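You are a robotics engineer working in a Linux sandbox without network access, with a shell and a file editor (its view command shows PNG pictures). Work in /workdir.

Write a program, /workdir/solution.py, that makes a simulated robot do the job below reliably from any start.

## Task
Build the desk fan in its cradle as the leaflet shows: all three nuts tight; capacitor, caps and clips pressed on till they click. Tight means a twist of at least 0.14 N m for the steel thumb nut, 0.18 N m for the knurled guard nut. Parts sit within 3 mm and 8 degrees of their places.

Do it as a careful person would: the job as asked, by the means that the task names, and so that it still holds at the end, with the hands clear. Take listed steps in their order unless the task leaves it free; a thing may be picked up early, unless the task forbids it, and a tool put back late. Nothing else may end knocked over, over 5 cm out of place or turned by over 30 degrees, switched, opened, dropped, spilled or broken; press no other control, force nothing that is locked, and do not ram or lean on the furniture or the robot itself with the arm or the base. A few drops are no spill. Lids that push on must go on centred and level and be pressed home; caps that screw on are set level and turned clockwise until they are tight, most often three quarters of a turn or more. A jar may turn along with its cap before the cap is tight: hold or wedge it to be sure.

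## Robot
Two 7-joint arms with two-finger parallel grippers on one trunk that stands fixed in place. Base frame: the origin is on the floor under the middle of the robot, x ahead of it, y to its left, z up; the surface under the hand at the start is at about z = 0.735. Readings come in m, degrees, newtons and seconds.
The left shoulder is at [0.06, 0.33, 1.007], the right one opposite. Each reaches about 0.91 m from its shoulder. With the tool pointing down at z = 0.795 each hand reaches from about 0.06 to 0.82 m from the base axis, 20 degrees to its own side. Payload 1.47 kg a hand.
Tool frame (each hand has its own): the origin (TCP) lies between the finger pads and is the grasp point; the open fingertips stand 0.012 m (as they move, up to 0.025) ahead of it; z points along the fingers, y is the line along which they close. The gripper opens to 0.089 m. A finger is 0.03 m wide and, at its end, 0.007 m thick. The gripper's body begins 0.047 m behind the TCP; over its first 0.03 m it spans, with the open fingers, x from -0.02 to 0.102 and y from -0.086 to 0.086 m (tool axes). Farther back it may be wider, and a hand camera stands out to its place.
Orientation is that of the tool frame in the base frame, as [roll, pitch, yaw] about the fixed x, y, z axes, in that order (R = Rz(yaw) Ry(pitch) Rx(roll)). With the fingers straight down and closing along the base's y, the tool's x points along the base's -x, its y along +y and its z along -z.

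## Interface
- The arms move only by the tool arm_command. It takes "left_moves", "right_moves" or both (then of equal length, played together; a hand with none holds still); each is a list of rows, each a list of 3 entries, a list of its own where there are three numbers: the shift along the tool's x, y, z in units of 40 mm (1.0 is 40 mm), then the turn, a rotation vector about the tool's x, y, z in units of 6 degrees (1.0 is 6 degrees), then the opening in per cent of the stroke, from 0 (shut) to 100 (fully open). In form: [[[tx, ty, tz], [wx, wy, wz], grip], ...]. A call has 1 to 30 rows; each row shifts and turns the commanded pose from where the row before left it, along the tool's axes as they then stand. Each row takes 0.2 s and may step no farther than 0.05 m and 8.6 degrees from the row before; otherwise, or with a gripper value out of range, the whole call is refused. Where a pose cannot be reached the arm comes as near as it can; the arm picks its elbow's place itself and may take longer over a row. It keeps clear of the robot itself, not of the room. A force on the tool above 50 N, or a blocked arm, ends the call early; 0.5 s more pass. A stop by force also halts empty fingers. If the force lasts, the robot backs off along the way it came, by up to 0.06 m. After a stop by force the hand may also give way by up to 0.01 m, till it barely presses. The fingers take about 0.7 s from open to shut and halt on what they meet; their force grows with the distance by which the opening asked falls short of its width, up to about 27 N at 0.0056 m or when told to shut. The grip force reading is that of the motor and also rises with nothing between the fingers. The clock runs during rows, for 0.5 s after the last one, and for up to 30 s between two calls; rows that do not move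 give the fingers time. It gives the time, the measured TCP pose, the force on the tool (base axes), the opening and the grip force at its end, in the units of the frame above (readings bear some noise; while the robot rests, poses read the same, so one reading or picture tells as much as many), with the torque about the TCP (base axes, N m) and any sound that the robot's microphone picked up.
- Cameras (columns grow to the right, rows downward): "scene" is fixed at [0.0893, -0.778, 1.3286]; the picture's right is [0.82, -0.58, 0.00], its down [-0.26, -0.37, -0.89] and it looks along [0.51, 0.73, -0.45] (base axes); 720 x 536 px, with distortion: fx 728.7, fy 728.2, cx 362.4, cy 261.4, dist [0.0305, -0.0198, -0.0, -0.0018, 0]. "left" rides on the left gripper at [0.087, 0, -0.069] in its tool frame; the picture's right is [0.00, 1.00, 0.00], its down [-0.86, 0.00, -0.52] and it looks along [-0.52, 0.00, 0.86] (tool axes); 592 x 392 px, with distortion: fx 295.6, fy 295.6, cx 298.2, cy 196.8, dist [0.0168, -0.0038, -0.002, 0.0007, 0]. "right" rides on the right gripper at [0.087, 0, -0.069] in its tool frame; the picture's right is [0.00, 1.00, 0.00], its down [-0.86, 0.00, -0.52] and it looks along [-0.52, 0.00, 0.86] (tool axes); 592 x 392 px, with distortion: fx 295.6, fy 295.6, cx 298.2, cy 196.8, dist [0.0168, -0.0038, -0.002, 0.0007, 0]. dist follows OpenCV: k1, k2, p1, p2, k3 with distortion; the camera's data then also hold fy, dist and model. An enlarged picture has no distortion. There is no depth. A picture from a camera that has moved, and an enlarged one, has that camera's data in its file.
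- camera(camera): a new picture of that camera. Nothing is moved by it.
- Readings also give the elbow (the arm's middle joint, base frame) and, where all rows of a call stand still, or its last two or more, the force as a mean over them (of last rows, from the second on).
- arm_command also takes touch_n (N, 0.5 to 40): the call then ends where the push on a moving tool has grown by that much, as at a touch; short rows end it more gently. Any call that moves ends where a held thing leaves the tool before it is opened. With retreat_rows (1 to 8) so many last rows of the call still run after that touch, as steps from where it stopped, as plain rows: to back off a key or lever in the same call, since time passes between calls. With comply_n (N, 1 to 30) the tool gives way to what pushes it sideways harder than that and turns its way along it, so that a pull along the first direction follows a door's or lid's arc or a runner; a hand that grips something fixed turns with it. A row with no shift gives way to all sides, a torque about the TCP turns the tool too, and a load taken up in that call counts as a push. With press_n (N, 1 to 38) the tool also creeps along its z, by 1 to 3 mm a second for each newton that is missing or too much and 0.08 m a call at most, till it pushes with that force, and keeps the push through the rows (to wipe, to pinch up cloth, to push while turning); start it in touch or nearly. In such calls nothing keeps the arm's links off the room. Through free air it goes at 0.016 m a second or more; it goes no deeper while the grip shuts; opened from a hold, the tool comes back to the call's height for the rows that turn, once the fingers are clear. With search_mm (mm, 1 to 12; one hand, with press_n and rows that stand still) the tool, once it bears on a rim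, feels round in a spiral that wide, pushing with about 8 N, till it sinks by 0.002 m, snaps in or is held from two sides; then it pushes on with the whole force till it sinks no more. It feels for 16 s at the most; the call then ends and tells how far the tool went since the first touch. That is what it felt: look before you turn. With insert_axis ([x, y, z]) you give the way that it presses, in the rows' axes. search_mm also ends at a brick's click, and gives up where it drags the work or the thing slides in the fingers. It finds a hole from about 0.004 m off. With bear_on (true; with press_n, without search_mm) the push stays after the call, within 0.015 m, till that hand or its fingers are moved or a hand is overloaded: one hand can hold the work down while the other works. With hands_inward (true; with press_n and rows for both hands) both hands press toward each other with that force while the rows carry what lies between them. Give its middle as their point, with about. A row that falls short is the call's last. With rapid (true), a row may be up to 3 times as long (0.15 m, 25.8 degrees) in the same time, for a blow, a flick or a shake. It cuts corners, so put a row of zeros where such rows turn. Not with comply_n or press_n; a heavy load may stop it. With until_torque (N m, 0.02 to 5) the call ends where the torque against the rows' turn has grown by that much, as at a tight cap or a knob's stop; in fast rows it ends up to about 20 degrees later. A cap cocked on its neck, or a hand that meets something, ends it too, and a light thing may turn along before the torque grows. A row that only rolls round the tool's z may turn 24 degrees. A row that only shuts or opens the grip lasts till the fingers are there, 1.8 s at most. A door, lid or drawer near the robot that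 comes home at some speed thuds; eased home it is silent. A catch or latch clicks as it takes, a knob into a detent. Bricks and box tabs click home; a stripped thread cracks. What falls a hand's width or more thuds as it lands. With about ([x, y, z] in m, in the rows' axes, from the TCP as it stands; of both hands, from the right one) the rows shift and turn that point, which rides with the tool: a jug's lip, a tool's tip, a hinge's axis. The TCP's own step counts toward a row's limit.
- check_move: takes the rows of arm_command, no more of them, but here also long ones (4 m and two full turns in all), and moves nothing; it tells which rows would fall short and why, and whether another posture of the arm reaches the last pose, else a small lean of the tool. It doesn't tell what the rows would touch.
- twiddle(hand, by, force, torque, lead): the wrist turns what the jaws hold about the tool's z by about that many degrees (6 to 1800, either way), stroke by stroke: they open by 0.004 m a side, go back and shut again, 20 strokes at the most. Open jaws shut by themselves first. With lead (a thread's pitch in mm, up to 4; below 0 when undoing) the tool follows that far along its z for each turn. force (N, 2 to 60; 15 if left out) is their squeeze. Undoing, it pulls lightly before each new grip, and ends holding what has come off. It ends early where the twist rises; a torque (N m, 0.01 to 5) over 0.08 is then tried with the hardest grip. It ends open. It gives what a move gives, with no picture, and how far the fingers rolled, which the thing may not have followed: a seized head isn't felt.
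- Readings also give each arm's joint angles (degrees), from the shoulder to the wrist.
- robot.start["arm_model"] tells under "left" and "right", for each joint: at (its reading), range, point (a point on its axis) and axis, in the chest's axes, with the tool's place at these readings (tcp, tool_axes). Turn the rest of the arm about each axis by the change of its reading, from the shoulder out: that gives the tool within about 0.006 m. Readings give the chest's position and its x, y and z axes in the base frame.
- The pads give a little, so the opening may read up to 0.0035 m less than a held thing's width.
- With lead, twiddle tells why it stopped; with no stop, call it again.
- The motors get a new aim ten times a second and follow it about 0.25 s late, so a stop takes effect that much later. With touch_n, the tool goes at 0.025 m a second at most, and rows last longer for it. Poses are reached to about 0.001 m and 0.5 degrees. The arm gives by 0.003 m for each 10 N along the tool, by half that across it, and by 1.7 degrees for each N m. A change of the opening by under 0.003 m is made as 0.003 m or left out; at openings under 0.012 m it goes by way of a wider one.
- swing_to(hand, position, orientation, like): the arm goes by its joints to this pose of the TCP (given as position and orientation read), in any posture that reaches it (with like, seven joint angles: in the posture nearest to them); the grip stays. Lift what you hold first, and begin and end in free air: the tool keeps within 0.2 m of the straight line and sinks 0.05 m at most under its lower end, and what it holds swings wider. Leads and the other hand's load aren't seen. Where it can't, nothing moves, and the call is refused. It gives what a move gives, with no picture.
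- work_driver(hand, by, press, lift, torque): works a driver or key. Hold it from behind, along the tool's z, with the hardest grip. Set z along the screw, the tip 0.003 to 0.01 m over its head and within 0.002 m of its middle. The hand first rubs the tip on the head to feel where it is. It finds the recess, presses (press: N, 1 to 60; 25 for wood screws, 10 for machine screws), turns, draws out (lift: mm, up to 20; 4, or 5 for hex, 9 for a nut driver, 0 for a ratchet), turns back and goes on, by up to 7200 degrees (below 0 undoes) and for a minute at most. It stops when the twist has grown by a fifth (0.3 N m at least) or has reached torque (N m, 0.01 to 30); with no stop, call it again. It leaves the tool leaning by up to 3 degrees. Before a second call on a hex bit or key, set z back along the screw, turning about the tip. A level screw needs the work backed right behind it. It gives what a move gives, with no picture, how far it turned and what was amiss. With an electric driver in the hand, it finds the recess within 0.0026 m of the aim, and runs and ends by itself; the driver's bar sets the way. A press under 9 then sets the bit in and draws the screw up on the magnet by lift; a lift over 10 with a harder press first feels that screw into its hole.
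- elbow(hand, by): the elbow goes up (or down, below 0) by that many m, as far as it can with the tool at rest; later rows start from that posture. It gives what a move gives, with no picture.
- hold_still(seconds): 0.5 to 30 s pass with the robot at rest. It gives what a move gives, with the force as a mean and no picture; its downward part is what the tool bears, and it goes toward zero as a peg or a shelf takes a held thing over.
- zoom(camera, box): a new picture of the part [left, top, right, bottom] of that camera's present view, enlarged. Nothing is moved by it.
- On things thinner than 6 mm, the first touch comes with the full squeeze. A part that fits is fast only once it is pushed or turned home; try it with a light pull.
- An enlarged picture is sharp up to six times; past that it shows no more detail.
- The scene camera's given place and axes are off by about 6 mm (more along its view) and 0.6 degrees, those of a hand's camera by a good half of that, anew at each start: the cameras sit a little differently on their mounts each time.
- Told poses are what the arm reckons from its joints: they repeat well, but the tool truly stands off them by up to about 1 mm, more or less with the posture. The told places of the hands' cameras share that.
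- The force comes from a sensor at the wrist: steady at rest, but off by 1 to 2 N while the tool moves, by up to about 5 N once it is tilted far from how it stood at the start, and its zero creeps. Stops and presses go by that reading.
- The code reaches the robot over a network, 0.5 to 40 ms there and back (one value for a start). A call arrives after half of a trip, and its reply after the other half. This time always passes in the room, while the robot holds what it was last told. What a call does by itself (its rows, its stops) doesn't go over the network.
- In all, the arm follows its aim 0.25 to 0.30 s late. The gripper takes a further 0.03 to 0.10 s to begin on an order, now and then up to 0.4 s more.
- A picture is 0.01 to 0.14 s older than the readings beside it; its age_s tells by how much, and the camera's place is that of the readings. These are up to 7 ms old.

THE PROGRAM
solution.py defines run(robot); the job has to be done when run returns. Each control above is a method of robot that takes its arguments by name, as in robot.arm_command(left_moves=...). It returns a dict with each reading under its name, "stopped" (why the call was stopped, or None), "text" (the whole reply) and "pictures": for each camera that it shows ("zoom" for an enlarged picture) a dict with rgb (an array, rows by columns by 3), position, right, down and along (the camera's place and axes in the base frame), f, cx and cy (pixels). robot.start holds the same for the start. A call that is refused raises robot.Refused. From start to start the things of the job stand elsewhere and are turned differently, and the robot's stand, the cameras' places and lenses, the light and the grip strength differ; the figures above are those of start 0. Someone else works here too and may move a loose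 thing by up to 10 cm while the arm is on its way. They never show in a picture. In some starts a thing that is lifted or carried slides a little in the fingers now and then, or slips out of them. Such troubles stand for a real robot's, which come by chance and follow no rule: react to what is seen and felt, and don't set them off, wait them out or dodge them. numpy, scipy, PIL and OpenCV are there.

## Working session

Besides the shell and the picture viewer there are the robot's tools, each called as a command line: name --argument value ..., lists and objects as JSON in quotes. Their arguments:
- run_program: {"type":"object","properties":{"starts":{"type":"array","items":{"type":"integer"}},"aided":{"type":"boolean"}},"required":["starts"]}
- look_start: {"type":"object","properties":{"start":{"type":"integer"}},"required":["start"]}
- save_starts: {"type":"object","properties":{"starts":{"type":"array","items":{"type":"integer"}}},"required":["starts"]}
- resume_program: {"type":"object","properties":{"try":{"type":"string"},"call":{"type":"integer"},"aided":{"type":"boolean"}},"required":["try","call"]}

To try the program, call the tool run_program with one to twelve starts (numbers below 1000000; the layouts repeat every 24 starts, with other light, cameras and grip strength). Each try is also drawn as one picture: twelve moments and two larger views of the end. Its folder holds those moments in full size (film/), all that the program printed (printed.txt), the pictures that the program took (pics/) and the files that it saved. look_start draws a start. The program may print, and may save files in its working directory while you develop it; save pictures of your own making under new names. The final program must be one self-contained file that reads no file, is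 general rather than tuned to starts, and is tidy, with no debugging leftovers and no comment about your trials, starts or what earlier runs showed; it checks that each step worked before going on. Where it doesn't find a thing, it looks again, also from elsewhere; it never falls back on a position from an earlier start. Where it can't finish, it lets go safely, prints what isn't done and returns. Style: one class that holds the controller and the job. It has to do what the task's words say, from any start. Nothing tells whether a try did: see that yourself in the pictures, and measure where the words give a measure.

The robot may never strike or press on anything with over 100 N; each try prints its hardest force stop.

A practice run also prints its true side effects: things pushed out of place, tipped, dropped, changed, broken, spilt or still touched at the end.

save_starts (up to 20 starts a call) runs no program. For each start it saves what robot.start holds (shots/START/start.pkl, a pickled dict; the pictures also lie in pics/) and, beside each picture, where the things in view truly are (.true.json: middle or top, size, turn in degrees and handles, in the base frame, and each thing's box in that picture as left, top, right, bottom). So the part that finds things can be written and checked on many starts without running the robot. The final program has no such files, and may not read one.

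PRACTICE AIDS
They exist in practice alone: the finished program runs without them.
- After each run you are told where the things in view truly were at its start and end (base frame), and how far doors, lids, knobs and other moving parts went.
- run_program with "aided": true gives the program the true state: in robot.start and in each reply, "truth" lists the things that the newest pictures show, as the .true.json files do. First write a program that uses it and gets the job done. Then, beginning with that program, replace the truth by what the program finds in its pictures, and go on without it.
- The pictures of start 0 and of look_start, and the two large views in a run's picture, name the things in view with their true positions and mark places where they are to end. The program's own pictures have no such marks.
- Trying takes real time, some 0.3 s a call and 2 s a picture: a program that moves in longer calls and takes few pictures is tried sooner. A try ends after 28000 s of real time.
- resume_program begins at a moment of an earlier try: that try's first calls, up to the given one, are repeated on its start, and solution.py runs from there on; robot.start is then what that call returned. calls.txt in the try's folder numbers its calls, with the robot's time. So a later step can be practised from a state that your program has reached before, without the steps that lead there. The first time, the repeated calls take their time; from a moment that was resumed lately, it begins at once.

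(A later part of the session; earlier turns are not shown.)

```bash
cd /workdir; cat src/a_head.py src/b_shape.py src/c_hand.py src/d_parts.py
```

```text
"""Builds the desk fan in its cradle with two arms and their hand cameras.

Every part is found by colour, measured by fitting the edges of a small solid model to
enlarged pictures, measured again in the fingers, and set on its seat by feel.
Shapes are written in mm; everything else is in m, degrees and N.
"""
from functools import cache
from itertools import islice, product
from types import SimpleNamespace as Record

import cv2
import numpy as np
from scipy.ndimage import maximum_filter1d
from scipy.spatial import cKDTree
from scipy.spatial.transform import Rotation

MM = 0.001
UP = np.array([0.0, 0.0, 1.0])


# ---------------------------------------------------------------- frames

def frame(position=(0, 0, 0), axes=np.eye(3)):
    """A 4 x 4 pose."""
    pose = np.eye(4)
    pose[:3, :3], pose[:3, 3] = axes, position
    return pose


def turn(vector):
    """The matrix of a rotation vector in degrees."""
    return Rotation.from_rotvec(vector, degrees=True).as_matrix()


def rotation_vector(axes):
    return Rotation.from_matrix(axes[:3, :3]).as_rotvec(degrees=True)


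def upright(position, yaw=0.0):
    return frame(position, turn(yaw * UP))


def inverse(pose):
    return frame(-pose[:3, 3] @ pose[:3, :3], pose[:3, :3].T)


def apply(pose, points):
    return np.asarray(points, float) @ pose[:3, :3].T + pose[:3, 3]


def shifted(pose, by):
    pose = pose.copy()
    pose[..., :3, 3] += by
    return pose


def turned(pose, vector, about):
    """The pose after a turn about a point, both given in the outer frame."""
    spin = turn(vector)
    return frame(about - spin @ about, spin) @ pose


def difference(start, end):
    """The shift (mm) and the turn (degrees) from one pose to another."""
    return np.r_[(end - start)[:3, 3] / MM, rotation_vector(end @ inverse(start))]


def nearest_between(start, end, pose):
    """The pose nearest to a given one on the straight way through two others."""
    way = difference(start, end)
    way *= way @ difference(start, pose) / max(way @ way, 1e-9)
    return frame(start[:3, 3] + way[:3] * MM, turn(way[3:]) @ start[:3, :3])


def wrap(angle, period=360.0):
    return (angle + period / 2) % period - period / 2


def bearing(vector):
    return np.degrees(np.arctan2(vector[..., 1], vector[..., 0]))


def heading(angle):
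    return turn(angle * UP)[:, 0]


def lean(axis, towards=UP):
    """The shortest rotation vector that takes `towards` to `axis`."""
    normal = np.cross(towards, axis)
    size = np.linalg.norm(normal)
    if size < 1e-9:
        return np.zeros(3) if axis @ towards > 0 else np.array([180.0, 0, 0])
    return normal / size * np.degrees(np.arctan2(size, axis @ towards))


def slant(pose):
    """The angle between a pose's z axis and the vertical."""
    return np.degrees(np.arccos(np.clip(pose[2, 2], -1, 1)))


# ---------------------------------------------------------------- solid models

def circle(radius, z, spacing=3.0, at=(0, 0), least=8):
    angle = np.linspace(0, 2 * np.pi, int(least + 2 * np.pi * radius / spacing), endpoint=False)
    return np.c_[at[0] + radius * np.cos(angle), at[1] + radius * np.sin(angle), np.full(len(angle), z)]


def shell(outline, at=(0, 0)):
    """Points on the surface that a (radius, height) outline sweeps."""
    return np.vstack([circle(*place, at=at) for a, b in zip(outline, outline[1:])
                      for place in np.linspace(a, b, int(2 + np.linalg.norm(np.subtract(a, b)) / 4))])


def lathe(outline, bore=0.0, bevel=0.0, at=(0, 0)):
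    """A turned piece from its (radius, height) outline, with a bore bevelled at both ends."""
    low, high = outline[0][1], outline[-1][1]
    rims = list(outline)
    if bore:
        rims += [(bore, high - bevel), (bore, low + bevel)]
        rims += [(bore + bevel, high), (bore + bevel, low)] if bevel else []
    points = np.vstack([circle(*rim, at=at, least=24) for rim in rims])
    tangents = np.cross(UP, points - [*at, 0])
    walls, tubes = [], []
    for (r0, z0), (r1, z1) in zip(outline, outline[1:]):
        if z1 > z0:
            tubes.append((*at, bore, min(r0, r1), z0, z1))
        if z1 - z0 > 2.9 and r0 == r1:
            walls += [(*at, r0, z) for z in np.linspace(z0, z1, int(5.3 + (z1 - z0) / 2.5))[1:-1]]
    return dict(points=points, tangents=tangents / np.linalg.norm(tangents, axis=1, keepdims=True),
                walls=walls, tubes=tubes, skin=shell([(bore, low), *outline, (bore, high)], at))


def hoop(radius, z, at=(0, 0)):
    """A round edge that hides nothing."""
    points = circle(radius, z, at=at, least=24)
    return dict(points=points, tangents=np.cross(UP, points - [*at, 0]) / radius)


def lines(ends):
    """Straight edges that hide nothing."""
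    points, tangents = [], []
    for start, end in ends:
        step = np.subtract(end, start)
        count = int(2.1 + np.linalg.norm(step) / 2.5)
        points.append(start + np.outer((np.arange(count) + 0.5) / count, step))
        tangents.append(np.tile(step / np.linalg.norm(step), (count, 1)))
    return dict(points=np.vstack(points), tangents=np.vstack(tangents))


def rectangle(x0, x1, y0, y1, z):
    corners = [(x0, y0, z), (x1, y0, z), (x1, y1, z), (x0, y1, z)]
    return [(corners[k], corners[k - 1]) for k in range(4)]


def crate(x0, x1, y0, y1, z0, z1, spacing=4.0):
    """Points on the faces of a box."""
    steps = [np.linspace(a, b, int(2 + (b - a) / spacing)) for a, b in ((x0, x1), (y0, y1), (z0, z1))]
    grid = np.stack(np.meshgrid(*steps), -1).reshape(-1, 3)
    return grid[np.any((grid == (x0, y0, z0)) | (grid == (x1, y1, z1)), axis=1)]


def block(x0, x1, y0, y1, z0, z1):
    low, high = (rectangle(x0, x1, y0, y1, z) for z in (z0, z1))
    return dict(lines(low + high + [(a[0], b[0]) for a, b in zip(low, high)]),
                boxes=[(x0, y0, z0, x1, y1, z1)], skin=crate(x0, x1, y0, y1, z0, z1))


def both_ways(x0, x1, *rest):
    return block(x0, x1, *rest), block(-x1, -x0, *rest)


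def solid(*pieces):
    """Joins pieces into one shape in m, without the edges that lie buried in another piece."""
    shape = Record()
    for key, width in (("points", 3), ("tangents", 3), ("walls", 4), ("tubes", 6), ("boxes", 6), ("skin", 3)):
        rows = np.vstack([np.reshape(piece.get(key, []), (-1, width)) for piece in pieces])
        setattr(shape, key, rows if key == "tangents" else rows * MM)
    keep = []
    for piece in (piece for piece in pieces if "points" in piece):
        height = piece["points"][:, 2]
        points = piece["points"] + np.outer(np.sign((height.min() + height.max()) / 2 - height), 0.05 * UP)
        buried = np.zeros(len(points), bool)
        for other in (other for other in pieces if other is not piece):
            for x, y, bore, radius, z0, z1 in other.get("tubes", []):
                out = np.hypot(points[:, 0] - x, points[:, 1] - y)
                buried |= (out > bore + 0.1) & (out < radius - 0.1) & (points[:, 2] > z0) & (points[:, 2] < z1)
            for box in other.get("boxes", []):
                buried |= np.all((points > box[:3]) & (points < box[3:]), axis=1)
        keep.append(~buried)
    keep = np.concatenate(keep)
    shape.points, shape.tangents = shape.points[keep], shape.tangents[keep]
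    shape.middle = np.array([0, 0, shape.skin[:, 2].max() / 2])
    shape.radius = np.linalg.norm(shape.skin - shape.middle, axis=1).max()
    return shape


def hidden(shape, points, eye, shrink=0.15 * MM):
    """Which points the shape hides from the eye, all in the shape's own frame."""
    ray = eye - points
    ray[np.abs(ray) < 1e-9] = 1e-9
    covered = np.zeros(len(points), bool)
    if len(shape.tubes):
        x, y, bore, radius, z0, z1 = shape.tubes.T
        cuts = [(z - points[:, 2:]) / ray[:, 2:] for z in (z0 + shrink, z1 - shrink)]
        enter, leave = np.maximum(np.minimum(*cuts), 0), np.minimum(np.maximum(*cuts), 1)
        px, py, rx, ry = points[:, :1] - x, points[:, 1:2] - y, ray[:, :1], ray[:, 1:2]
        nearest = np.clip(-(px * rx + py * ry) / (rx ** 2 + ry ** 2), enter, leave)
        near, first, last = ((px + t * rx) ** 2 + (py + t * ry) ** 2 for t in (nearest, enter, leave))
        covered |= np.any((leave > enter) & (near < (radius - shrink) ** 2)
                          & (np.maximum(first, last) > (bore + shrink * (bore > 0)) ** 2), axis=1)
    enter, leave = 0.0, 1.0
    for axis in range(3):
        cuts = [(side - points[:, axis, None]) / ray[:, axis, None]
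                for side in (shape.boxes[:, axis] + shrink, shape.boxes[:, axis + 3] - shrink)]
        enter, leave = np.maximum(enter, np.minimum(*cuts)), np.minimum(leave, np.maximum(*cuts))
    return covered | np.any(enter < leave, axis=1)


def inside(shape, points):
    """Which points lie well inside a shape."""
    return hidden(shape, points, points + 1e-6, shrink=MM)


def edges(shape, eye, thin=1):
    """The edge points that the eye sees and their directions, with the flanks of round pieces."""
    points, tangents = [shape.points], [shape.tangents]
    x, y, radius, z = shape.walls.T
    towards = np.arctan2(eye[1] - y, eye[0] - x)
    spread = np.arccos(np.minimum(radius / np.maximum(np.hypot(eye[0] - x, eye[1] - y), 1e-9), 1))
    for angle in (towards + spread, towards - spread):
        points.append(np.c_[x + radius * np.cos(angle), y + radius * np.sin(angle), z])
        tangents.append(np.tile(UP, (len(z), 1)))
    points, tangents = np.vstack(points)[::thin], np.vstack(tangents)[::thin]
    seen = ~hidden(shape, points, eye)
    return points[seen], tangents[seen]


# ---------------------------------------------------------------- arm and hand

STROKE = 0.0887
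WRIST_BACK, WRIST_SIDE, ARM_LENGTH = 0.247, 0.076, 0.642
PAD = 15 * MM
CAMERA = frame((0.08665, 0, -0.0696), turn([0, -31.15, 0]) @ turn(90 * UP))


def tip_reach(width):
    """How far the fingertips stand ahead of the TCP at an opening."""
    return np.interp(width / MM, [0, 11, 22, 31, 40, 51, 62, 75, 89],
                     [24.6, 25.1, 25.1, 24.8, 24.1, 22.8, 20.7, 17.2, 12.3]) * MM


@cache
def hand_boxes(width):
    """The hand as boxes (low corner, high corner) in the tool frame; the two pads come first."""
    half, tip = width / MM / 2, tip_reach(width) / MM
    finger = [(15, half, half + 7, tip - 40, tip), (9, half + 7, half + 13, tip - 45, tip - 8),
              (15, half, half + 19, -47, tip - 37), (8, half, half + 34, -60, tip - 47),
              (8, half, half + 51, -85, tip - 59)]
    boxes = [(-x, min(s * y0, s * y1), z0, x, max(s * y0, s * y1), z1)
             for x, y0, y1, z0, z1 in finger for s in (-1, 1)]
    boxes += [(-27, -53, -90, 27, 53, -45), (-40, -53, -300, 40, 53, -90), (-57, -16, -121, -27, 16, -81),
              (74, -16, -101, 104, 16, -65), (90, -16, -101, 113, 16, -76), (27, -7, -130, 90, 7, -85)]
    return np.array(boxes) * MM


def finger_shape(width):
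    """The fingers as a shape that hides things from the hand's camera."""
    return Record(tubes=[], boxes=hand_boxes(width)[:10] + np.array([-1, -0.4, -1, 1, 0.4, 0.6]) * MM)


def box_distance(boxes, points):
    """How far the nearest of the points is from each box; zero where one lies inside it."""
    square = sum((line - np.clip(line, boxes[:, axis, None], boxes[:, axis + 3, None])) ** 2
                 for axis, line in enumerate(np.ascontiguousarray(points.T)))
    return np.sqrt(square.min(1, initial=1))


@cache
def hand_skin(width):
    """Points on the hand's surface, in the tool frame."""
    return MM * np.vstack([crate(*box[[0, 3, 1, 4, 2, 5]], 15) for box in hand_boxes(width) / MM])


def tool_axes(azimuth, tilt=0.0):
    """Fingers down with the camera towards the azimuth; a tilt above zero lowers the camera."""
    return turn(azimuth * UP) @ np.diag([1.0, -1.0, -1.0]) @ turn([0, -tilt, 0])


def facing(point, azimuth, tilt, distance):
    """The tool pose from which the hand's camera looks at a point."""
    axes = tool_axes(azimuth, tilt)
    return frame(point - axes @ apply(CAMERA, distance * UP), axes)


def attitude(tool):
    """A tool's lean from straight down and its azimuth with that lean taken out."""
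    swing = lean(tool[:3, 2], -UP)
    return swing, bearing(turn(-swing) @ tool[:3, 0])


def wrist_line(shoulder, tool):
    return tool[..., :3, 3] - WRIST_BACK * tool[..., :3, 2] - shoulder


def stretch(shoulder, tool):
    """How long upper arm and forearm have to be together for a tool pose."""
    line = wrist_line(shoulder, tool)
    along = np.sum(line * tool[..., :3, 2], axis=-1)
    return np.hypot(along, np.sqrt(np.sum(line ** 2, axis=-1) - along ** 2) - WRIST_SIDE)


def wrist_turn(shoulder, tool):
    """About how far the last joint stands from the middle of its range."""
    return wrap(attitude(tool)[1] - bearing(wrist_line(shoulder, tool)))


def chain(model, angles):
    """Tool pose, joint points and joint axes in the chest frame."""
    pose, points, axes = np.eye(4), [], []
    for point, axis, angle in zip(np.array(model["point"]), np.array(model["axis"]), angles - model["at"]):
        points.append(apply(pose, point))
        axes.append(pose[:3, :3] @ axis)
        spin = cv2.Rodrigues(np.radians(angle) * axis / np.linalg.norm(axis))[0]
        pose = pose @ frame(point - spin @ point, spin)
    return pose @ frame(model["tcp"], np.transpose(model["tool_axes"])), np.array(points), np.array(axes)


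def solve_arm(model, goal):
    """Joint angles with the elbow up for a tool pose in the chest frame, or None."""
    shoulder, sense = np.array(model["point"][0]), np.sign(model["axis"][0][2])
    angles = np.array([sense * bearing(wrist_line(shoulder, goal)), 20, 0, 105, 0, 55,
                       -sense * wrist_turn(shoulder, goal)])
    free = [0, 1, 3, 4, 5, 6]
    for _ in range(50):
        pose, points, axes = chain(model, angles)
        error = np.r_[goal[:3, 3] - pose[:3, 3], 0.3 * np.radians(rotation_vector(goal @ inverse(pose)))]
        if np.linalg.norm(error) < 0.5 * MM:
            low, high = np.transpose(model["range"])
            return angles if np.all((angles > low + 8) & (angles < high - 8)) else None
        jacobian = np.c_[np.cross(axes, pose[:3, 3] - points), 0.3 * axes].T[:, free]
        step = np.degrees(jacobian.T @ np.linalg.solve(jacobian @ jacobian.T + 1e-4 * np.eye(6), error))
        angles[free] += step * min(1, 15 / np.abs(step).max())
    return None




# ---------------------------------------------------------------- the parts

def tube(radius, height, bore, bevel=0.75):
    return solid(lathe([(radius, 0), (radius, height)], bore, bevel))


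def cap(radius, shoulder, top_radius, height, bore, *more):
    return solid(lathe([(radius, 0), (radius, shoulder), (top_radius, height)]), hoop(bore, 0), *more)


def cradle_shape():
    studs = [lathe([(5.8, 21.7), (5.8, 41.3), (2.4, 41.3), (2.4, 85.4), (1.4, 87.9)], at=(x, 0)) for x in (-48, 48)]
    screws = [hoop(3.1, 17.1, (x, y)) for x in (-62, 62) for y in (-42, 58)]
    return solid(lathe([(27.7, 16), (27.7, 21.9)]), block(-55.6, 55.6, -7.5, 7.5, 16, 21.7),
                 lathe([(9.5, 21.9), (9.5, 27.3), (8.1, 28.1)]), block(-20.1, 20.1, 38.9, 61.1, 16, 22.5),
                 *studs, *screws, dict(skin=crate(-70, 70, -50, 65, 0, 16), boxes=[(-70, -50, 0, 70, 65, 15.9)]))


def stator_shape():
    body = lathe([(23.7, 0), (25.4, 2), (25.4, 8), (27.9, 8), (27.9, 28), (25.4, 28), (25.4, 34), (23.7, 36)], 20.6)
    ears = [lathe([(8.3, 8), (8.3, 28)], 2.9, 0.8, (x, 0)) for x in (-48, 48)]
    return solid(body, *ears, *both_ways(26, 44, -6.9, 6.9, 8, 28))


def rotor_shape():
    return solid(lathe([(4, 0), (4, 12), (6, 12), (6, 18), (16.7, 18), (16.7, 20.8), (16.7, 35.5), (16.7, 38.3),
                        (3.9, 38.3), (3.9, 93.3), (3.1, 93.3), (3.1, 118.5), (2, 120)]))


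def bell_shape():
    body = lathe([(27.9, 0), (27.9, 5), (12.8, 5), (12.8, 21), (19.6, 21), (19.6, 24), (9, 24), (9, 37.8),
                  (8, 39.3)], 4.2, 0.5)
    ears = [lathe([(8.3, 0), (8.3, 5)], 3.4, 0.6, (x, 0)) for x in (-48, 48)]
    return solid(body, *ears, *both_ways(26, 44, -6.9, 6.9, 0, 5), block(-13.4, 13.4, -6, 6, 24, 26))


def rear_guard_shape():
    pins = [lathe([(2.8, 28.9), (2.8, 42.4), (1.8, 44.4)], at=(x, 0)) for x in (-96, 96)]
    plate = lines(rectangle(-25.1, 25.1, -23.1, 23.1, 2.4) + rectangle(-13.65, 13.65, -9.43, 9.43, 2.4))
    return solid(lathe([(85.4, 17.4), (85.4, 29)], 81.8), plate, *pins, *both_ways(84, 105, -9, 9, 26, 28.9),
                 dict(skin=shell([(10, 0), (25, 0), (50, 4), (74, 11), (83, 19)])))


def front_guard_shape():
    ears = [lathe([(9, 0), (9, 2.7)], 3.5, 0.5, (x, 0)) for x in (-96.2, 96.2)]
    knob = lathe([(23.2, 25.5), (23.2, 28), (13.1, 28), (13.1, 37.2), (12, 38.7)])
    return solid(lathe([(85.9, 0), (85.9, 9)], 82.2), knob, *ears,
                 dict(skin=shell([(23, 28), (47, 25.5), (74, 18), (84, 9)])))


def propeller_shape():
    outline = np.array([(12, -8.5), (49.5, -28.3), (60, -24.6), (70, -4), (70, 4), (60, 24.6), (49.5, 28.5), (12, 8.5)])
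    outline = np.c_[outline, 8.8 - 0.225 * outline[:, 1]]
    inside = np.vstack([(1 - t) * outline[[0, -1]].mean(0) + t * lines(zip(outline, outline[1:]))["points"]
                        for t in np.linspace(0.1, 1, 10)])
    blades = [dict(lines(zip(blade, blade[1:])), skin=inside @ spin.T)
              for spin in (turn(angle * UP) for angle in (0, 120, 240)) for blade in [outline @ spin.T]]
    return solid(lathe([(13.9, 0), (13.9, 18)], 3.1, 0.5), *blades)


STANDING, LYING, UPSIDE_DOWN = (0, 0, 0), (0, 90, 0), (0, 180, 0)


def resting(kind, table, tipped):
    """The pose of a part that lies on the table after a turn."""
    axes = turn(tipped)
    return frame((table - (kind.shape.skin @ axes.T)[:, 2].min()) * UP, axes)


def loose(kind, pose, score):
    """A part that has been seen; it is `ready` once a way from there to its seat is known."""
    return Record(kind=kind, pose=pose, score=score, seated=False, ready=False)


def distinct(sightings):
    """The best of the sightings at each place, the best first."""
    found = []
    for thing in sorted(sightings, key=lambda thing: -thing.score):
        if all(np.linalg.norm(centre(other) - centre(thing)) > 1.3 * thing.kind.shape.radius for other in found):
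            found.append(thing)
    return found


def centre(thing):
    return apply(thing.pose, thing.kind.shape.middle)


def underside(thing):
    return apply(thing.pose, thing.kind.shape.skin)[:, 2].min()


def kind(name, shape, colour, spot, period=0, width=0, band=(0, 0), stem=(), **more):
    """A sort of part, which repeats every `period` degrees round its axis.

    Its colour shows on the circle `spot` (radius, height) and at the heights `stem` on its axis.
    Its edges show with some `clarity`. It is pinched where it is `width` wide, on the `band` of heights, with the
    fingertips at the band's foot and at least `bite` mm of it between the pads.
    """
    spot = MM * (circle(*spot, spacing=8, least=12) if len(spot) == 2 else spot)
    usual = dict(out=0.0, yaws=range(0, 360, 15), tilt=25, count=1, rests=[STANDING], clarity=1.0, bite=3)
    return Record(name=name, shape=shape, colour=colour, spot=spot, period=period,
                  trace=np.vstack([spot, np.outer(stem, MM * UP)]),
                  width=width * MM, band=np.multiply(band, MM), **{**usual, **more})


COLOURS = dict(  # hue (degrees), saturation, value
    steel=((0, 360), (0, 0.2), (0.3, 1)), white=((0, 360), (0, 0.24), (0.55, 1)), black=((0, 360), (0, 0.3), (0, 0.58)),
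    grey=((0, 360), (0, 0.25), (0.15, 1)),
    red=((340, 372), (0.4, 1), (0.25, 1)), orange=((12, 37), (0.36, 1), (0.3, 1)), bronze=((17, 47), (0.4, 1), (0.15, 1)),
    wood=((22, 48), (0.2, 0.65), (0.4, 1)), yellow=((43, 66), (0.45, 1), (0.35, 1)),
    green=((95, 150), (0.3, 1), (0.2, 1)), blue=((185, 220), (0.22, 1), (0.4, 1)))

CRADLE = kind("cradle", cradle_shape(), "steel", (19, 21.9), 360)
STAND = kind("wooden stand", tube(22, 16, 4.3, 0), "wood", (14, 16))
BUSH = kind("bronze bush", tube(7, 12, 4.3), "bronze", (5.8, 11.5), 0, 14, (7.3, 12))
RING = kind("oil wick ring", tube(17, 8, 10.9, 0), "yellow", (14, 7), 0, 34, (1.5, 8))
STATOR = kind("stator", stator_shape(), "orange", (23, 35), 180, 55.8, (11, 28))
ROTOR = kind("rotor", rotor_shape(), "grey", (9, 29), 0, 7.6, (66, 92), stem=range(45, 116, 5),
             tilt=61, rests=[STANDING, LYING], clarity=0.65, bite=12)
COLLAR = kind("thrust collar", tube(9, 10, 4.25), "red", (7, 9), 0, 18, (1.5, 10))
SLEEVE = kind("spacer sleeve", tube(6.3, 12, 3), "black", (4.5, 9), 0, 12.6, (2, 12), count=2)
BELL = kind("end bell", bell_shape(), "steel", (16.5, 23), 180, 18, (27.5, 38))
NUT = kind("thumb nut", solid(lathe([(6, 0), (6, 3), (9.8, 3), (9.8, 12)], 2.9, 0.75)), "steel", (6.7, 11), 0,
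           20, (2, 12), tilt=12, count=2)
CAPACITOR = kind("capacitor", solid(block(-17, 17, -8, 8, 0, 26)), "black", crate(-12, 12, -4, 4, 5, 21, 9), 180, 34, (10, 26),
                 yaws=(90, 270), rests=[(90, 0, 0), STANDING])
REAR_GUARD = kind("rear guard", rear_guard_shape(), "white", (19.5, 2), 180, 5, (21, 29), out=83 * MM)
GUARD_NUT = kind("guard nut", tube(17.6, 11, 9.4), "white", (13.5, 10), 0, 36, (2, 11), tilt=12)
PROPELLER = kind("propeller", propeller_shape(), "blue", (9, 16), 120, 28, (12.8, 18))
SPINNER = kind("spinner cap", cap(11, 12.5, 9, 14.7, 3.2), "orange", (6, 10), 0, 22, (3, 12.5))
FRONT_GUARD = kind("front guard", front_guard_shape(), "white", (17, 27), 180, 26.2, (29.5, 37.5))
CLIP = kind("guard clip", cap(7.1, 13.4, 5.5, 15.8, 3), "green", (4, 11), 0, 14.2, (4, 13.4), count=2, clarity=0.8)
BADGE = kind("badge cap", cap(19, 12, 17, 14, 13.3, hoop(11, 14.3)), "blue", (15.5, 12), 0, 38, (2.5, 12))
LOOSE = [REAR_GUARD, FRONT_GUARD, PROPELLER, STATOR, BELL, STAND, BADGE, GUARD_NUT, RING, SPINNER, COLLAR, CLIP,
         ROTOR, BUSH, NUT, CAPACITOR, SLEEVE]


def step(kind, seat, entry, yaw=0, host=CRADLE, release=None, finish=None):
    """One part's place in the cradle. Its base meets its peg or hole on `host` at the height `entry`."""
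    return Record(kind=kind, seat=upright(np.multiply(seat, MM), yaw), entry=entry * MM, host=host,
                  release=(release or seat[2]) * MM, finish=finish)


JOB = [
    step(BUSH, (0, 0, 21.5), 28),
    step(RING, (0, 0, 21.5), 34),
    step(STATOR, (0, 0, 32.3), 80),
    step(ROTOR, (0, 0, 21.5), 69),
    step(COLLAR, (0, 0, 60), 142, host=ROTOR, release=73),
    step(SLEEVE, (48, 0, 60.3), 88),
    step(SLEEVE, (-48, 0, 60.3), 88),
    step(BELL, (0, 0, 72.3), 142, host=ROTOR),
    step(NUT, (48, 0, 77.3), 88, release=82, finish=0.14),
    step(NUT, (-48, 0, 77.3), 88, release=82, finish=0.14),
    step(CAPACITOR, (0, 50, 16), 23, release=18, finish="click"),
    step(REAR_GUARD, (0, 0, 96), 142),
    step(GUARD_NUT, (0, 0, 98.5), 142, release=106, finish=0.18),
    step(PROPELLER, (0, 0, 113), 142, yaw=180, host=ROTOR),
    step(SPINNER, (0, 0, 131.7), 142, host=PROPELLER, release=134, finish="click"),
    step(FRONT_GUARD, (0, 0, 125.3), 150, host=REAR_GUARD),
    step(CLIP, (96, 0, 128), 141, host=REAR_GUARD, release=130.5, finish="click"),
    step(CLIP, (-96, 0, 128), 141, host=REAR_GUARD, release=130.5, finish="click"),
    step(BADGE, (0, 0, 153.3), 164, host=FRONT_GUARD, release=156, finish="click"),
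]

BOARD = np.array([-70, -50, 0, 70, 65, 16]) * MM

# Room kept free of the hands, in the cradle's frame: the leaflet behind it and the neighbours' things at both sides.
LEAFLET = crate(-215, 215, 0, 0, 0, 290, 10) @ turn([18, 0, 0]).T + [0, -203, 0]
NEIGHBOURS = [(-620, -425, -220, -5, 0, 140), (-620, -440, -5, 150, 0, 40), (412, 640, -20, 210, 0, 30)]
KEEP_OUT = MM * np.vstack([LEAFLET] + [crate(*box, 10) for box in NEIGHBOURS])


def fouls(kind, grip, width, opening):
    """Whether the hand would meet the part elsewhere than with its pads."""
    skin = apply(inverse(grip), kind.shape.skin)
    return (box_distance(hand_boxes(min(opening, width + 2.5 * MM)), skin).min() == 0
            or box_distance(hand_boxes(opening), skin).min() < 0.3 * MM
            or box_distance(hand_boxes(width)[10:], skin).min() < 3 * MM)


def upended(kind):
    """The half turn that puts a part upside down in its own place."""
    return turned(np.eye(4), UPSIDE_DOWN, kind.shape.middle)


def among(thing, *things):
    return any(thing is other for other in things)


def without(things, *gone):
    return [thing for thing in things if not among(thing, *gone)]


def reversible(kind):
    """Whether a part looks the same upside down."""
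    return among(kind, BUSH, RING, STATOR, COLLAR, SLEEVE, CAPACITOR, GUARD_NUT)


def tumbles(kind):
    """The ways in which a part may rest on the bench after a fall."""
    if among(kind, NUT, SPINNER, CLIP, BADGE):
        return [STANDING, LYING, UPSIDE_DOWN]
    if among(kind, BUSH, COLLAR, SLEEVE, GUARD_NUT):
        return [STANDING, LYING]
    return kind.rests + [LYING] * (kind is CAPACITOR)


def attitudes(kind):
    """Turns that cover the ways in which a part may lie on other things."""
    pace = 30 if kind.shape.radius < 0.025 else 15
    most = 45 if kind.shape.radius > 0.065 else 90 if reversible(kind) or kind is ROTOR else 180
    return [turn(tilt * heading(side)) @ turn(yaw * UP) for tilt in range(0, most + 1, pace)
            for side in np.linspace(0, 360, int(1 + 359 * np.sin(np.radians(tilt)) / pace), endpoint=False)
            for yaw in range(0, kind.period or 1, 30)]


def holds(kind, final, tipped):
    """Where a part can be pinched: each hold's frame in the part, width, band of heights, tilts and cost.

    Only the first does for the final place. A part that is `tipped` over may be taken from its base or by its ends.
    """
    tilts = [tilt for tilt in range(-96, 97, 12) if not final or abs(tilt) <= kind.tilt]
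    across, height = 2 * kind.shape.skin[:, 0].max(), 2 * kind.shape.middle[2]
    found = [(np.eye(4), kind.width, kind.band, tilts, 0)]
    if final:
        return found
    if kind is ROTOR:
        return found + [(frame(0.028 * UP, turn(rest)), across, (-0.01, 0.01), tilts, -3) for rest in (STANDING, UPSIDE_DOWN)]
    if kind is CAPACITOR:
        found.append((upright((0, 0, 0), 90), 16 * MM, kind.band, tilts, 2))
    if tipped:
        found += [(upended(kind) @ place, *rest) for place, *rest in found]
    if tipped and LYING in tumbles(kind):
        found += [(frame(kind.shape.middle, turn([side, 0, 0])), height, (2 * MM - across / 2, across / 2),
                   tilts if kind.period else [0], 3) for side in (-90, 90)]
    return found


def pinches(kind, final, tipped):
    """Ways to pinch a part, the soundest first. Each has tool poses in the part's frame, one for each side."""
    ways, spins = [], np.array([upright((0, 0, 0), yaw) for yaw in kind.yaws])
    for place, width, (low, high), tilts, usual in holds(kind, final, tipped):
        floors = {low} if final or low > 0.011 else {low, low + 3 * MM, 1.5 * MM, -4 * MM, -9 * MM}
        for tilt, offset, floor, out in product(tilts, (0, -4, 4, -8, 8, -12, 12), floors, {kind.out, -kind.out}):
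            axes, tip = tool_axes(0, tilt), tip_reach(width)
            grip = frame((offset * MM, out, floor + PAD * abs(axes[2, 0])) - tip * axes[:, 2], axes)
            line = apply(inverse(grip), np.outer(np.arange(max(floor, min(low, 0)), high, 0.5 * MM), UP))
            contact = np.sum((np.abs(line[:, 0]) < PAD - 3.5 * MM + 2 * MM * (not final)) & (line[:, 2] < tip)) / 2
            if contact >= kind.bite:
                cost = usual + abs(tilt) / 12 + abs(offset) / 6 + 8 / contact + (floor != low)
                ways.append(Record(cost=cost, tilt=tilt, offset=offset, floor=floor, width=width,
                                   grips=spins @ place @ grip))
    return sorted(ways, key=lambda way: way.cost)
```

```bash
cd /workdir; cat src/e_vision.py src/f_control.py
```

```text
# ---------------------------------------------------------------- seeing

MARGIN = 250
SIGHT = 0.55


def camera_pose(shot):
    return frame(shot["position"], Rotation.from_matrix(np.c_[shot["right"], shot["down"], shot["along"]]).as_matrix())


def develop(shot, hand, tool, width):
    """A picture with what is needed to measure in it; `told` is its camera's pose before calibration."""
    rgb, told = np.asarray(shot["rgb"], np.float32), camera_pose(shot)
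    return Record(hand=hand, tool=tool, fingers=finger_shape(width), told=told, pose=told, rgb=rgb,
                  focal=shot["f"], centre=np.array([shot["cx"], shot["cy"]]), size=np.array(rgb.shape[1::-1]),
                  tone=cv2.GaussianBlur(16 * np.sqrt(rgb + 4), (0, 0), 1.0), slopes=None, masks={})


def project(picture, points):
    local = apply(inverse(picture.pose), points)
    return local[..., :2] / np.maximum(local[..., 2:], 1e-6) * picture.focal + picture.centre


def unproject(picture, pixel, height):
    """The point at a height that a pixel shows."""
    eye, ray = picture.pose[:3, 3], picture.pose[:3, :3] @ np.r_[(pixel - picture.centre) / picture.focal, 1]
    return eye + ray * (height - eye[2]) / min(ray[2], -0.05)


def scale(picture, point):
    """Pixels for each mm at a point."""
    return picture.focal * MM / max(apply(inverse(picture.pose), point)[2], 0.03)


def in_view(picture, points, others=(), border=3):
    """Which points lie in the picture and are hidden neither by the fingers nor by the other things."""
    pixels = project(picture, points)
    seen = np.all((pixels > border) & (pixels < picture.size - 1 - border), axis=1)
    for shape, pose in [(picture.fingers, picture.tool)] + [(other.kind.shape, other.pose) for other in others]:
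        back = inverse(pose)
        seen[seen] = ~hidden(shape, apply(back, points[seen]), apply(back, picture.pose[:3, 3]))
    return seen


def outline(picture, shape, pose, others=(), clip=True, thin=1):
    """The visible edge points of a shape, their pixels and the normals there."""
    points, tangents = edges(shape, apply(inverse(pose), picture.pose[:3, 3]), thin)
    points, tangents = apply(pose, points), tangents @ pose[:3, :3].T
    pixels = project(picture, points)
    along = project(picture, points + MM * tangents) - pixels
    length = np.linalg.norm(along, axis=1)
    keep = length > 0.25 * scale(picture, pose[:3, 3])
    if clip:
        keep &= in_view(picture, points, others)
    return points[keep], pixels[keep], along[keep, ::-1] * [1, -1] / length[keep, None]


def sample(image, pixels):
    pixels = np.asarray(pixels, np.float32)
    return cv2.remap(image, pixels[..., 0], pixels[..., 1], cv2.INTER_LINEAR, borderMode=cv2.BORDER_REPLICATE)


def nearest_edges(picture, pixels, normals, spread):
    """For each pixel, how far along its normal the likeliest edge lies, and a weight from 0 to 1."""
    steps = np.arange(-int(2.5 * spread) - 3, int(2.5 * spread) + 4)
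    line = pixels[:, None] + steps[:, None] * normals[:, None]
    tone = sum(sample(picture.tone, line + side * normals[:, None, ::-1] * [1, -1]) for side in (-1.5, 0, 1.5)) / 3
    slope = np.linalg.norm(tone[:, 2:] - tone[:, :-2], axis=2) / 2
    before, here, after = slope[:, :-2], slope[:, 1:-1], slope[:, 2:]
    offset = steps[2:-2] + np.clip((before - after) / np.minimum(before - 2 * here + after, -1e-6) / 2, -0.5, 0.5)
    weight = (here >= before) * (here > after) * (here > 2) * here / (here + 8) * np.exp(-(offset / spread) ** 2 / 2)
    best = np.arange(len(pixels)), weight.argmax(1)
    return offset[best], weight[best]


def edge_equations(picture, shape, pose, spread, others, pivot):
    """Weighted misses of a shape's edges (mm) and their slopes by the shape's and by the camera's pose."""
    points, pixels, normals = outline(picture, shape, pose, others)
    if len(points) < 5:
        return np.zeros(0), np.zeros((0, 12)), np.zeros(0)
    magnify = scale(picture, pivot)
    offset, weight = nearest_edges(picture, pixels, normals, max(spread * magnify, 0.9))
    local = apply(inverse(picture.pose), points)
    by_local = np.c_[normals, -np.sum(normals * local[:, :2], axis=1) / local[:, 2]] * picture.focal / local[:, 2:]
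    by_point = by_local @ picture.pose[:3, :3].T
    slopes = np.c_[by_point * MM, np.radians(np.cross(points - pivot, by_point)),
                   -by_local * MM, -np.radians(np.cross(local, by_local))]
    trust = np.sqrt(weight) / np.hypot(1.5, 0.8 * magnify)
    return offset * trust, slopes * trust[:, None], weight


def fit(pictures, shape, pose, freedom, reach=3.0, others=(), axes=np.eye(3), pivot=None, mount_freedom=None):
    """Moves a shape till its edges lie on those in the pictures, which may start `reach` mm off.

    `freedom` is how far it may shift (mm) and turn (degrees) along `axes`. With `mount_freedom` the pictures'
    camera may shift and turn on its mount too. Returns the pose and how well the edges are borne out (0 to 1).
    """
    sigma = np.r_[freedom, np.zeros(6) if mount_freedom is None else mount_freedom] + 1e-4
    pivot = apply(pose, shape.middle) if pivot is None else pivot
    start, total, support = pose, np.zeros(12), 0.0
    mount = inverse(pictures[0].told) @ pictures[0].pose
    for spread in [*np.geomspace(reach, 0.35, int(4 + 2.5 * np.log(reach / 0.35))), 0.35]:
        parts = [edge_equations(picture, shape, pose, spread, others, pivot + axes @ total[:3] * MM)
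                 for picture in pictures]
        misses, slopes, weights = (np.concatenate(column) for column in zip(*parts))
        support = weights.sum() / (len(weights) + 10)
        slopes[:, :3], slopes[:, 3:6] = slopes[:, :3] @ axes, slopes[:, 3:6] @ axes
        total += np.linalg.solve(slopes.T @ slopes + np.diag(sigma ** -2), slopes.T @ misses - total / sigma ** 2)
        pose = shifted(turned(start, axes @ total[3:6], pivot), axes @ total[:3] * MM)
        if mount_freedom is not None:
            for picture in pictures:
                picture.pose = picture.told @ mount @ frame(total[6:9] * MM, turn(total[9:]))
    return pose, support


def colour_mask(picture, colour):
    if colour not in picture.masks:
        hsv = cv2.cvtColor(cv2.GaussianBlur(picture.rgb, (0, 0), 0.7) / 256, cv2.COLOR_RGB2HSV)
        hue, saturation, value = cv2.split(hsv)
        (hue0, hue1), (saturation0, saturation1), (value0, value1) = COLOURS[colour]
        mask = (((hue - hue0) % 360 <= hue1 - hue0) & (value >= value0) & (value <= value1)
                & (saturation >= saturation0) & (saturation * np.minimum(2 * value, 1) <= saturation1))
        mat = (hue > 75) & (hue < 175) & (saturation > 0.16) & (value > 0.22) & (colour != "green")
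        picture.masks[colour] = (mask & ~mat).astype(np.uint8)
    return picture.masks[colour]


def colour_share(pictures, kind, pose, others=()):
    """How much of what is seen of a part has the part's colour."""
    spot, right, count = apply(pose, kind.trace), 0.0, 0
    for picture in pictures:
        seen = in_view(picture, spot, others)
        right += sample(colour_mask(picture, kind.colour), project(picture, spot)[None])[0, seen].sum()
        count += seen.sum()
    return right / max(count, 4)


def slope_maps(picture):
    """How strongly an edge with each of twelve normals shows at each pixel."""
    if picture.slopes is None:
        dx, dy = (cv2.Sobel(picture.tone, -1, *order, scale=1 / 8) for order in ((1, 0), (0, 1)))
        slopes = np.array([np.linalg.norm(dx * np.cos(angle) + dy * np.sin(angle), axis=2)
                           for angle in np.arange(12) * np.pi / 12], np.float32)
        slopes = np.maximum(slopes - np.roll(slopes, 6, 0) - 1, 0)
        picture.slopes = np.pad((255 * slopes / (slopes + 8)).astype(np.uint8), [(0, 0)] + [(MARGIN, MARGIN + 1)] * 2)
    return picture.slopes


def foreground(picture, window):
    """Where the picture differs from what surrounds it in a window of so many pixels."""
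    half = int(window / 8)
    if half not in picture.masks:
        small = cv2.resize(picture.tone, None, fx=0.25, fy=0.25, interpolation=cv2.INTER_AREA).astype(np.uint8)
        ground = cv2.resize(cv2.medianBlur(small, 2 * half + 1), picture.size.tolist())
        picture.masks[half] = np.linalg.norm(picture.tone - ground, axis=2) > 14
    return picture.masks[half]


def colour_patches(picture, kind, rest):
    """Groups of pixels on which the middle of a resting part's spot might lie."""
    spot = apply(rest, kind.spot)
    magnify = scale(picture, unproject(picture, picture.size / 2, spot[:, 2].mean()))
    radii = np.linalg.norm((spot - spot.mean(0))[:, :2], axis=1) / MM * magnify
    half = int(radii.max()) + 2
    out = np.hypot(*np.mgrid[-half:half + 1, -half:half + 1])
    kernel = sum(np.abs(out - radius) < 0.8 for radius in radii).astype(np.float32)
    mask = colour_mask(picture, kind.colour) * foreground(picture, 96 * magnify)
    likely = cv2.filter2D(mask, cv2.CV_32F, kernel / kernel.sum()) > (0.7 if abs(rest[2, 2]) > 0.99 else 0.55)
    labels = cv2.connectedComponents(cv2.dilate(likely.astype(np.uint8), np.ones((5, 5))))[1]
    stride = max(1, round(1.3 * magnify))
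    pixels = np.argwhere(labels[::stride, ::stride])[:, ::-1] * stride
    keys = labels[pixels[:, 1], pixels[:, 0]]
    for key in np.unique(keys):
        patch = pixels[keys == key]
        tiles = (patch - patch.min(0)) // int(50 * magnify) @ [1, 1000]
        yield from (patch[tiles == tile] for tile in np.unique(tiles))


def edge_scores(picture, maps, shape, pose, anchor, patch):
    """How well a shape's edges are borne out when its image is moved from the anchor to each pixel of the patch."""
    _, pixels, normals = outline(picture, shape, pose, clip=False, thin=1 + len(shape.points) // 250)
    bins = np.round(np.arctan2(normals[:, 1], normals[:, 0]) * 12 / np.pi).astype(int) % 12
    at = np.clip(np.round(pixels - anchor).astype(int), -MARGIN, MARGIN) + MARGIN
    offsets = np.ravel_multi_index((bins, at[:, 1], at[:, 0]), maps.shape)
    return maps.ravel()[(patch @ [1, maps.shape[2]])[:, None] + offsets].mean(1) / 255


def best_match(picture, kind, rest, patch, yaws):
    """The score and pose of a resting part whose spot lies in the patch, over all of the yaws."""
    middle, anchor = apply(rest, kind.spot).mean(0), patch.mean(0)
    place, best = unproject(picture, anchor, middle[2]), (-1,)
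    for yaw in yaws:
        pose = shifted(turned(rest, yaw * UP, middle), place - middle)
        scores = edge_scores(picture, slope_maps(picture), kind.shape, pose, anchor, patch)
        if scores.max() > best[0]:
            best = scores.max(), shifted(pose, unproject(picture, patch[scores.argmax()], middle[2]) - place)
    return best


def best_seeds(pictures, kind, seeds, offsets, slack):
    """Each seed pose moved by the offset that suits all of the pictures best, give or take `slack`; the best first."""
    middle = apply(seeds[0], kind.spot).mean(0)
    edge, colour = np.zeros((2, len(seeds), len(offsets)))
    for picture in pictures:
        window = np.ones((int(2 * slack / MM * scale(picture, middle)) | 1,) * 2)
        maps = np.array([cv2.dilate(plane, window) for plane in slope_maps(picture)])
        anchor = project(picture, middle)
        patch = np.clip(project(picture, middle + offsets).round(), 0, picture.size - 1).astype(int)
        for row, seed in enumerate(seeds):
            edge[row] += edge_scores(picture, maps, kind.shape, seed, anchor, patch)
            trace = project(picture, apply(seed, kind.trace)) - anchor
            colour[row] += sample(colour_mask(picture, kind.colour), patch[:, None] + trace).mean(1)
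    scores = edge * (len(pictures) + colour)
    return [shifted(seeds[row], offsets[scores[row].argmax()]) for row in np.argsort(-scores.max(1))]


def search(picture, kind, rest, allowed, most=4):
    """Poses in which a part, resting like `rest` and turned any way, fits the picture; the best come first."""
    height = apply(rest, kind.spot)[:, 2].mean()
    period = max(kind.period, 1) if abs(rest[2, 2]) > 0.99 else 360
    patches = [patch for patch in colour_patches(picture, kind, rest)
               if allowed(unproject(picture, patch.mean(0), height))]
    rough = sorted(((*best_match(picture, kind, rest, patch, np.arange(0, period, 15)), patch) for patch in patches),
                   key=lambda match: -match[0])[:most]
    yaws = np.arange(0, period, np.degrees(min(3 * MM / kind.shape.radius, 0.25)))
    fine = [best_match(picture, kind, rest, patch, yaws) for score, _, patch in rough if score > 0.1]
    return [pose for score, pose in sorted(fine, key=lambda match: -match[0]) if score > 0.15]


def likeness(picture, kind, pose, others):
    """A resting part fitted to a picture: its pose, how well edges and colour agree, and how fully it is seen."""
    pose, support = fit([picture], kind.shape, pose, [3, 3, 0.7, 0, 0, 3], 2, others)
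    seen = len(outline(picture, kind.shape, pose, others)[0]) / len(outline(picture, kind.shape, pose, clip=False)[0])
    return pose, support * colour_share([picture], kind, pose, others), min(seen / 0.8, 1)


def agreement(pictures, thing, others):
    """How well a thing agrees with all of the pictures that should show it; its old score counts as one."""
    spot = apply(thing.pose, thing.kind.spot)
    views = [likeness(picture, thing.kind, thing.pose, others)[1:] for picture in pictures
             if in_view(picture, spot, others).mean() > 0.6]
    return (thing.score / 2 + sum(score * seen for score, seen in views)) / (0.5 + sum(seen for _, seen in views))


def colour_votes(pictures, kind, points, known):
    """How much stands out round each of the points, in a part's colour above all; less where known things are."""
    skins = np.vstack([apply(thing.pose, skin[skin[:, 2] > BOARD[5] + MM] if thing.kind is CRADLE else skin)
                       for thing in known for skin in [thing.kind.shape.skin]])
    total, count = np.zeros(len(points)), np.full(len(points), 0.7)
    for picture in pictures:
        magnify = scale(picture, unproject(picture, picture.size / 2, skins[:, 2].min()))
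        across = magnify * min(kind.shape.radius, 0.03) / MM
        cover = np.zeros(picture.size[::-1], np.float32)
        cover[pixel_index(picture, skins[in_view(picture, skins)])] = 0.65
        weight = 1 - cv2.dilate(cover, np.ones((int(5 * magnify) | 1,) * 2))
        share = (0.3 + 0.7 * colour_mask(picture, kind.colour)) * foreground(picture, 5 * across) * weight
        share = cv2.blur(share, (int(1.2 * across) | 1,) * 2)
        seen = in_view(picture, points) & (np.linalg.norm(points - picture.pose[:3, 3], axis=1) < SIGHT)
        total[seen] += share[pixel_index(picture, points[seen])]
        count += seen
    return total / count


def pixel_index(picture, points):
    return tuple(np.round(project(picture, points)).astype(int).T[::-1])


def merit(pictures, kind, pose, support, others):
    """How sure it is that a fitted part is there; 0.3 is doubtful and 0.45 is sure."""
    return support / kind.clarity * (0.7 + 0.3 * colour_share(pictures, kind, pose, others))


def lettering(pictures, pose, others):
    """How much more than a blank face the capacitor's top face shows, or zero where it is not seen."""
    face, contrasts = apply(pose, crate(-11, 11, -1.5, 1.5, 26, 26, 0.5) * MM), []
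    for picture in pictures:
        sight = picture.pose[:3, 3] - face.mean(0)
        if sight @ pose[:3, 2] > 0.25 * np.linalg.norm(sight) and in_view(picture, face, others).all():
            tone = sample(picture.tone, project(picture, face)[None])[0].mean(1)
            contrasts.append(np.percentile(tone, 90) - np.percentile(tone, 20))
    return np.median(contrasts) - 12 if contrasts else 0.0


HANDS = ("left", "right")
TABLE = 0.735
HOVER, CLEARANCE, SEATED = 0.055, 0.014, 0.0033
SIDE = dict(left=1, right=-1)
VIEWS = ([(0.36, 0.24), (0.56, 0.3), (0.74, 0.27), (0.52, 0), (0.36, -0.24), (0.56, -0.3), (0.74, -0.27), (0.72, -0.02)],
         [(0.3, 0), (0.45, 0.36), (0.68, 0.38), (0.66, 0.12), (0.45, -0.1), (0.45, -0.38), (0.68, -0.38), (0.73, -0.14)])


class FanBuilder:
    """The controller of both arms, what it knows of the bench, and the job."""

    def __init__(self, robot):
        self.robot = robot
        self.models = robot.start["arm_model"]
        self.chest = frame(robot.start["chest position"], np.transpose(robot.start["chest axes"]))
        self.shoulder = {hand: apply(self.chest, self.models[hand]["point"][0]) for hand in HANDS}
        self.lens = {hand: robot.start["pictures"][hand] for hand in HANDS}
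        self.mount = {hand: np.eye(4) for hand in HANDS}
        self.offset = {hand: np.zeros(3) for hand in HANDS}
        self.bias = {hand: (camera_pose(self.lens[hand]) @ inverse(CAMERA))[:3, 3] - robot.start[hand + "_position"]
                     for hand in HANDS}
        self.reading, self.tool, self.clicked = None, {}, False
        self.note(robot.start)
        self.aim = dict(self.tool)
        self.opening = dict.fromkeys(HANDS, STROKE)
        self.table, self.cradle, self.things = TABLE, None, []
        self.load = dict.fromkeys(HANDS)
        self.working, self.errand, self.secured = None, None, None

    # ------------------------------------------------------------ moving

    def note(self, reading):
        self.reading = reading
        self.clicked |= any(sound in str(reading.get("heard")) for sound in ("snap", "click"))
        for hand in HANDS:
            axes = Rotation.from_euler("xyz", reading[hand + "_orientation"], degrees=True).as_matrix()
            self.tool[hand] = frame(reading[hand + "_position"] + self.bias[hand] + self.offset[hand], axes)

    def width(self, hand):
        return self.reading[hand + "_width"]

    def elbow_droop(self, hand):
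        return abs(self.reading[hand + "_joint angles"][2])

    def posture(self, hand, tool):
        if stretch(self.shoulder[hand], tool) > ARM_LENGTH:
            return None
        return solve_arm(self.models[hand], inverse(self.chest) @ tool)

    def play(self, hand, rows, **options):
        """Moves through rows, each a tool pose or an opening; returns why it stopped early, or None."""
        while rows:
            start, steps = self.aim[hand], []
            for row in rows[:30]:
                before = self.aim[hand]
                (self.aim if np.ndim(row) else self.opening)[hand] = row
                step = inverse(before) @ self.aim[hand]
                steps.append([(step[:3, 3] / 0.04).tolist(), (rotation_vector(step) / 6).tolist(),
                              float(np.clip(100 * self.opening[hand] / STROKE, 0, 100))])
            self.note(self.robot.arm_command(**{hand + "_moves": steps}, **options))
            rows, end, here, stopped = rows[30:], self.aim[hand], self.tool[hand], self.reading["stopped"]
            if "search_mm" in options:
                self.aim[hand] = frame(here[:3, 3], end[:3, :3])
            elif "press_n" in options:
                self.aim[hand] = shifted(end, (here - end)[2, 3] * UP)
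            elif stopped:
                self.aim[hand] = nearest_between(start, end, here)
            if np.linalg.norm(difference(self.aim[hand], here)) > 7:
                self.aim[hand] = here
            self.mind_load(hand)
            if stopped:
                return stopped
        return None

    def mind_load(self, hand):
        load = self.load[hand]
        if load:
            load.pose = self.tool[hand] @ load.held
            if self.width(hand) < load.width / 2 or "left the tool" in str(self.reading["stopped"]):
                self.load[hand] = None
                raise RuntimeError(f"the {load.kind.name} has slipped out of the fingers")

    def line(self, hand, start, goal, step=0.04, angle=7.0):
        """Poses along a straight line on which the last joint stays within its range."""
        shoulder = self.shoulder[hand]
        (swing0, azimuth0), (swing1, _) = attitude(start), attitude(goal)
        spin = (wrist_turn(shoulder, goal) - wrist_turn(shoulder, start)
                + wrap(bearing(wrist_line(shoulder, goal)) - bearing(wrist_line(shoulder, start))))
        if abs(wrap(spin)) < 12:
            spin = wrap(spin)
        way = goal[:3, 3] - start[:3, 3]
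        count = int(max(np.linalg.norm(way) / step, (abs(spin) + np.linalg.norm(swing1 - swing0)) / angle)) + 1
        return [frame(start[:3, 3] + t * way, turn(swing0 + t * (swing1 - swing0)) @ tool_axes(azimuth0 + t * spin))
                for t in np.arange(1, count + 1) / count]

    def move(self, hand, goal, step=0.04, rest=0, **options):
        return self.play(hand, self.line(hand, self.aim[hand], goal, step) + [goal] * rest, **options)

    def swing(self, hand, goal):
        """Goes by the joints into the elbow-up posture for a pose; tells whether it could."""
        angles = self.posture(hand, goal)
        if angles is None:
            return False
        try:
            self.note(self.robot.swing_to(
                hand=hand, position=(goal[:3, 3] - self.bias[hand] - self.offset[hand]).tolist(), like=angles.tolist(),
                orientation=Rotation.from_matrix(goal[:3, :3]).as_euler("xyz", degrees=True).tolist()))
        except self.robot.Refused:
            return False
        arrived = self.off(hand, goal) < 5 * MM and not self.reading["stopped"]
        self.aim[hand] = goal if arrived else self.tool[hand]
        return arrived

    def cloud(self, scene):
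        return np.vstack([np.zeros((1, 3))] + [apply(thing.pose, thing.kind.shape.skin) for thing in scene])

    def obstacles(self, scene, but):
        return np.vstack([self.cloud(without(scene, but)), apply(self.cradle.pose, KEEP_OUT)])

    def lifts(self, hand, poses):
        """How much each pose has to be raised to keep the hand and its load well above everything."""
        load = self.load[hand]
        body = hand_skin(round(self.opening[hand] if load is None else load.width, 3))
        if load:
            body = np.vstack([body, apply(load.held, load.kind.shape.skin[::3])])

        def cells(points):
            return tuple(np.clip((points[:, :2] + (0, 0.75)) // 0.005, 0, 299).astype(int).T)

        cloud, heights = self.obstacles(self.things, load), np.full((300, 300), self.table, np.float32)
        np.maximum.at(heights, cells(cloud), cloud[:, 2])
        heights = cv2.dilate(heights, np.ones((7, 7))) + 0.02
        return np.array([max(0, (heights[cells(points)] - points[:, 2]).max())
                         for points in (apply(pose, body) for pose in poses)])

    def travel(self, hand, goal):
        """Goes up, across and down to a pose, clear of all that is known."""
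        start = self.aim[hand]
        poses = [start] + self.line(hand, start, goal, step=0.02)
        heights = np.array([pose[2, 3] for pose in poses]) + self.lifts(hand, poses)
        heights = maximum_filter1d(heights, 3)
        heights = np.minimum(np.maximum.accumulate(heights), np.maximum.accumulate(heights[::-1])[::-1])
        path = [start]
        for pose in [shifted(pose, (height - pose[2, 3]) * UP) for pose, height in zip(poses, heights)] + [goal]:
            path += self.line(hand, path[-1], self.within_reach(hand, pose, ARM_LENGTH + 2 * MM), step=0.03, angle=8)
        stopped = self.play(hand, path[1:] + self.line(hand, path[-1], goal))
        if not stopped and (self.off(hand, goal) > 4 * MM or self.elbow_droop(hand) > 72):
            self.raise_elbow(hand)
            stopped = self.move(hand, goal, step=0.02)
        if stopped or self.off(hand, goal) > 6 * MM:
            raise RuntimeError(f"the {hand} hand did not get where it was sent")

    def off(self, hand, goal):
        return np.linalg.norm((self.tool[hand] - goal)[:3, 3])

    def rise(self, hand, by, step=0.015):
        return self.move(hand, shifted(self.aim[hand], by * UP), step=step, rest=1)

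    def raise_elbow(self, hand):
        """Gives an arm its elbow-up posture back, well above everything."""
        high = shifted(self.aim[hand], (self.lifts(hand, [self.aim[hand]])[0] + 0.04) * UP)
        high = self.within_reach(hand, high, ARM_LENGTH - 0.01)
        if self.posture(hand, high) is not None:
            self.move(hand, high)
            self.swing(hand, high)
            self.mind_load(hand)

    def within_reach(self, hand, tool, length):
        """The pose, drawn towards the shoulder till the arm is no longer than `length`."""
        inward = -heading(bearing(wrist_line(self.shoulder[hand], tool)))
        return shifted(tool, max(stretch(self.shoulder[hand], tool) - length, 0) * inward)

    def take_turn(self, hand):
        """Parks the other hand, and makes this one ready."""
        if self.working not in (None, hand):
            self.park(self.working)
        self.working = hand
        if self.elbow_droop(hand) > 15:
            self.raise_elbow(hand)

    def park(self, hand):
        home = frame([0.40, 0.52 * SIDE[hand], 1.06], tool_axes(0))
        if self.cradle:
            self.opening[hand] = STROKE
            self.travel(hand, home)
        self.swing(hand, home)
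        self.working = None
```

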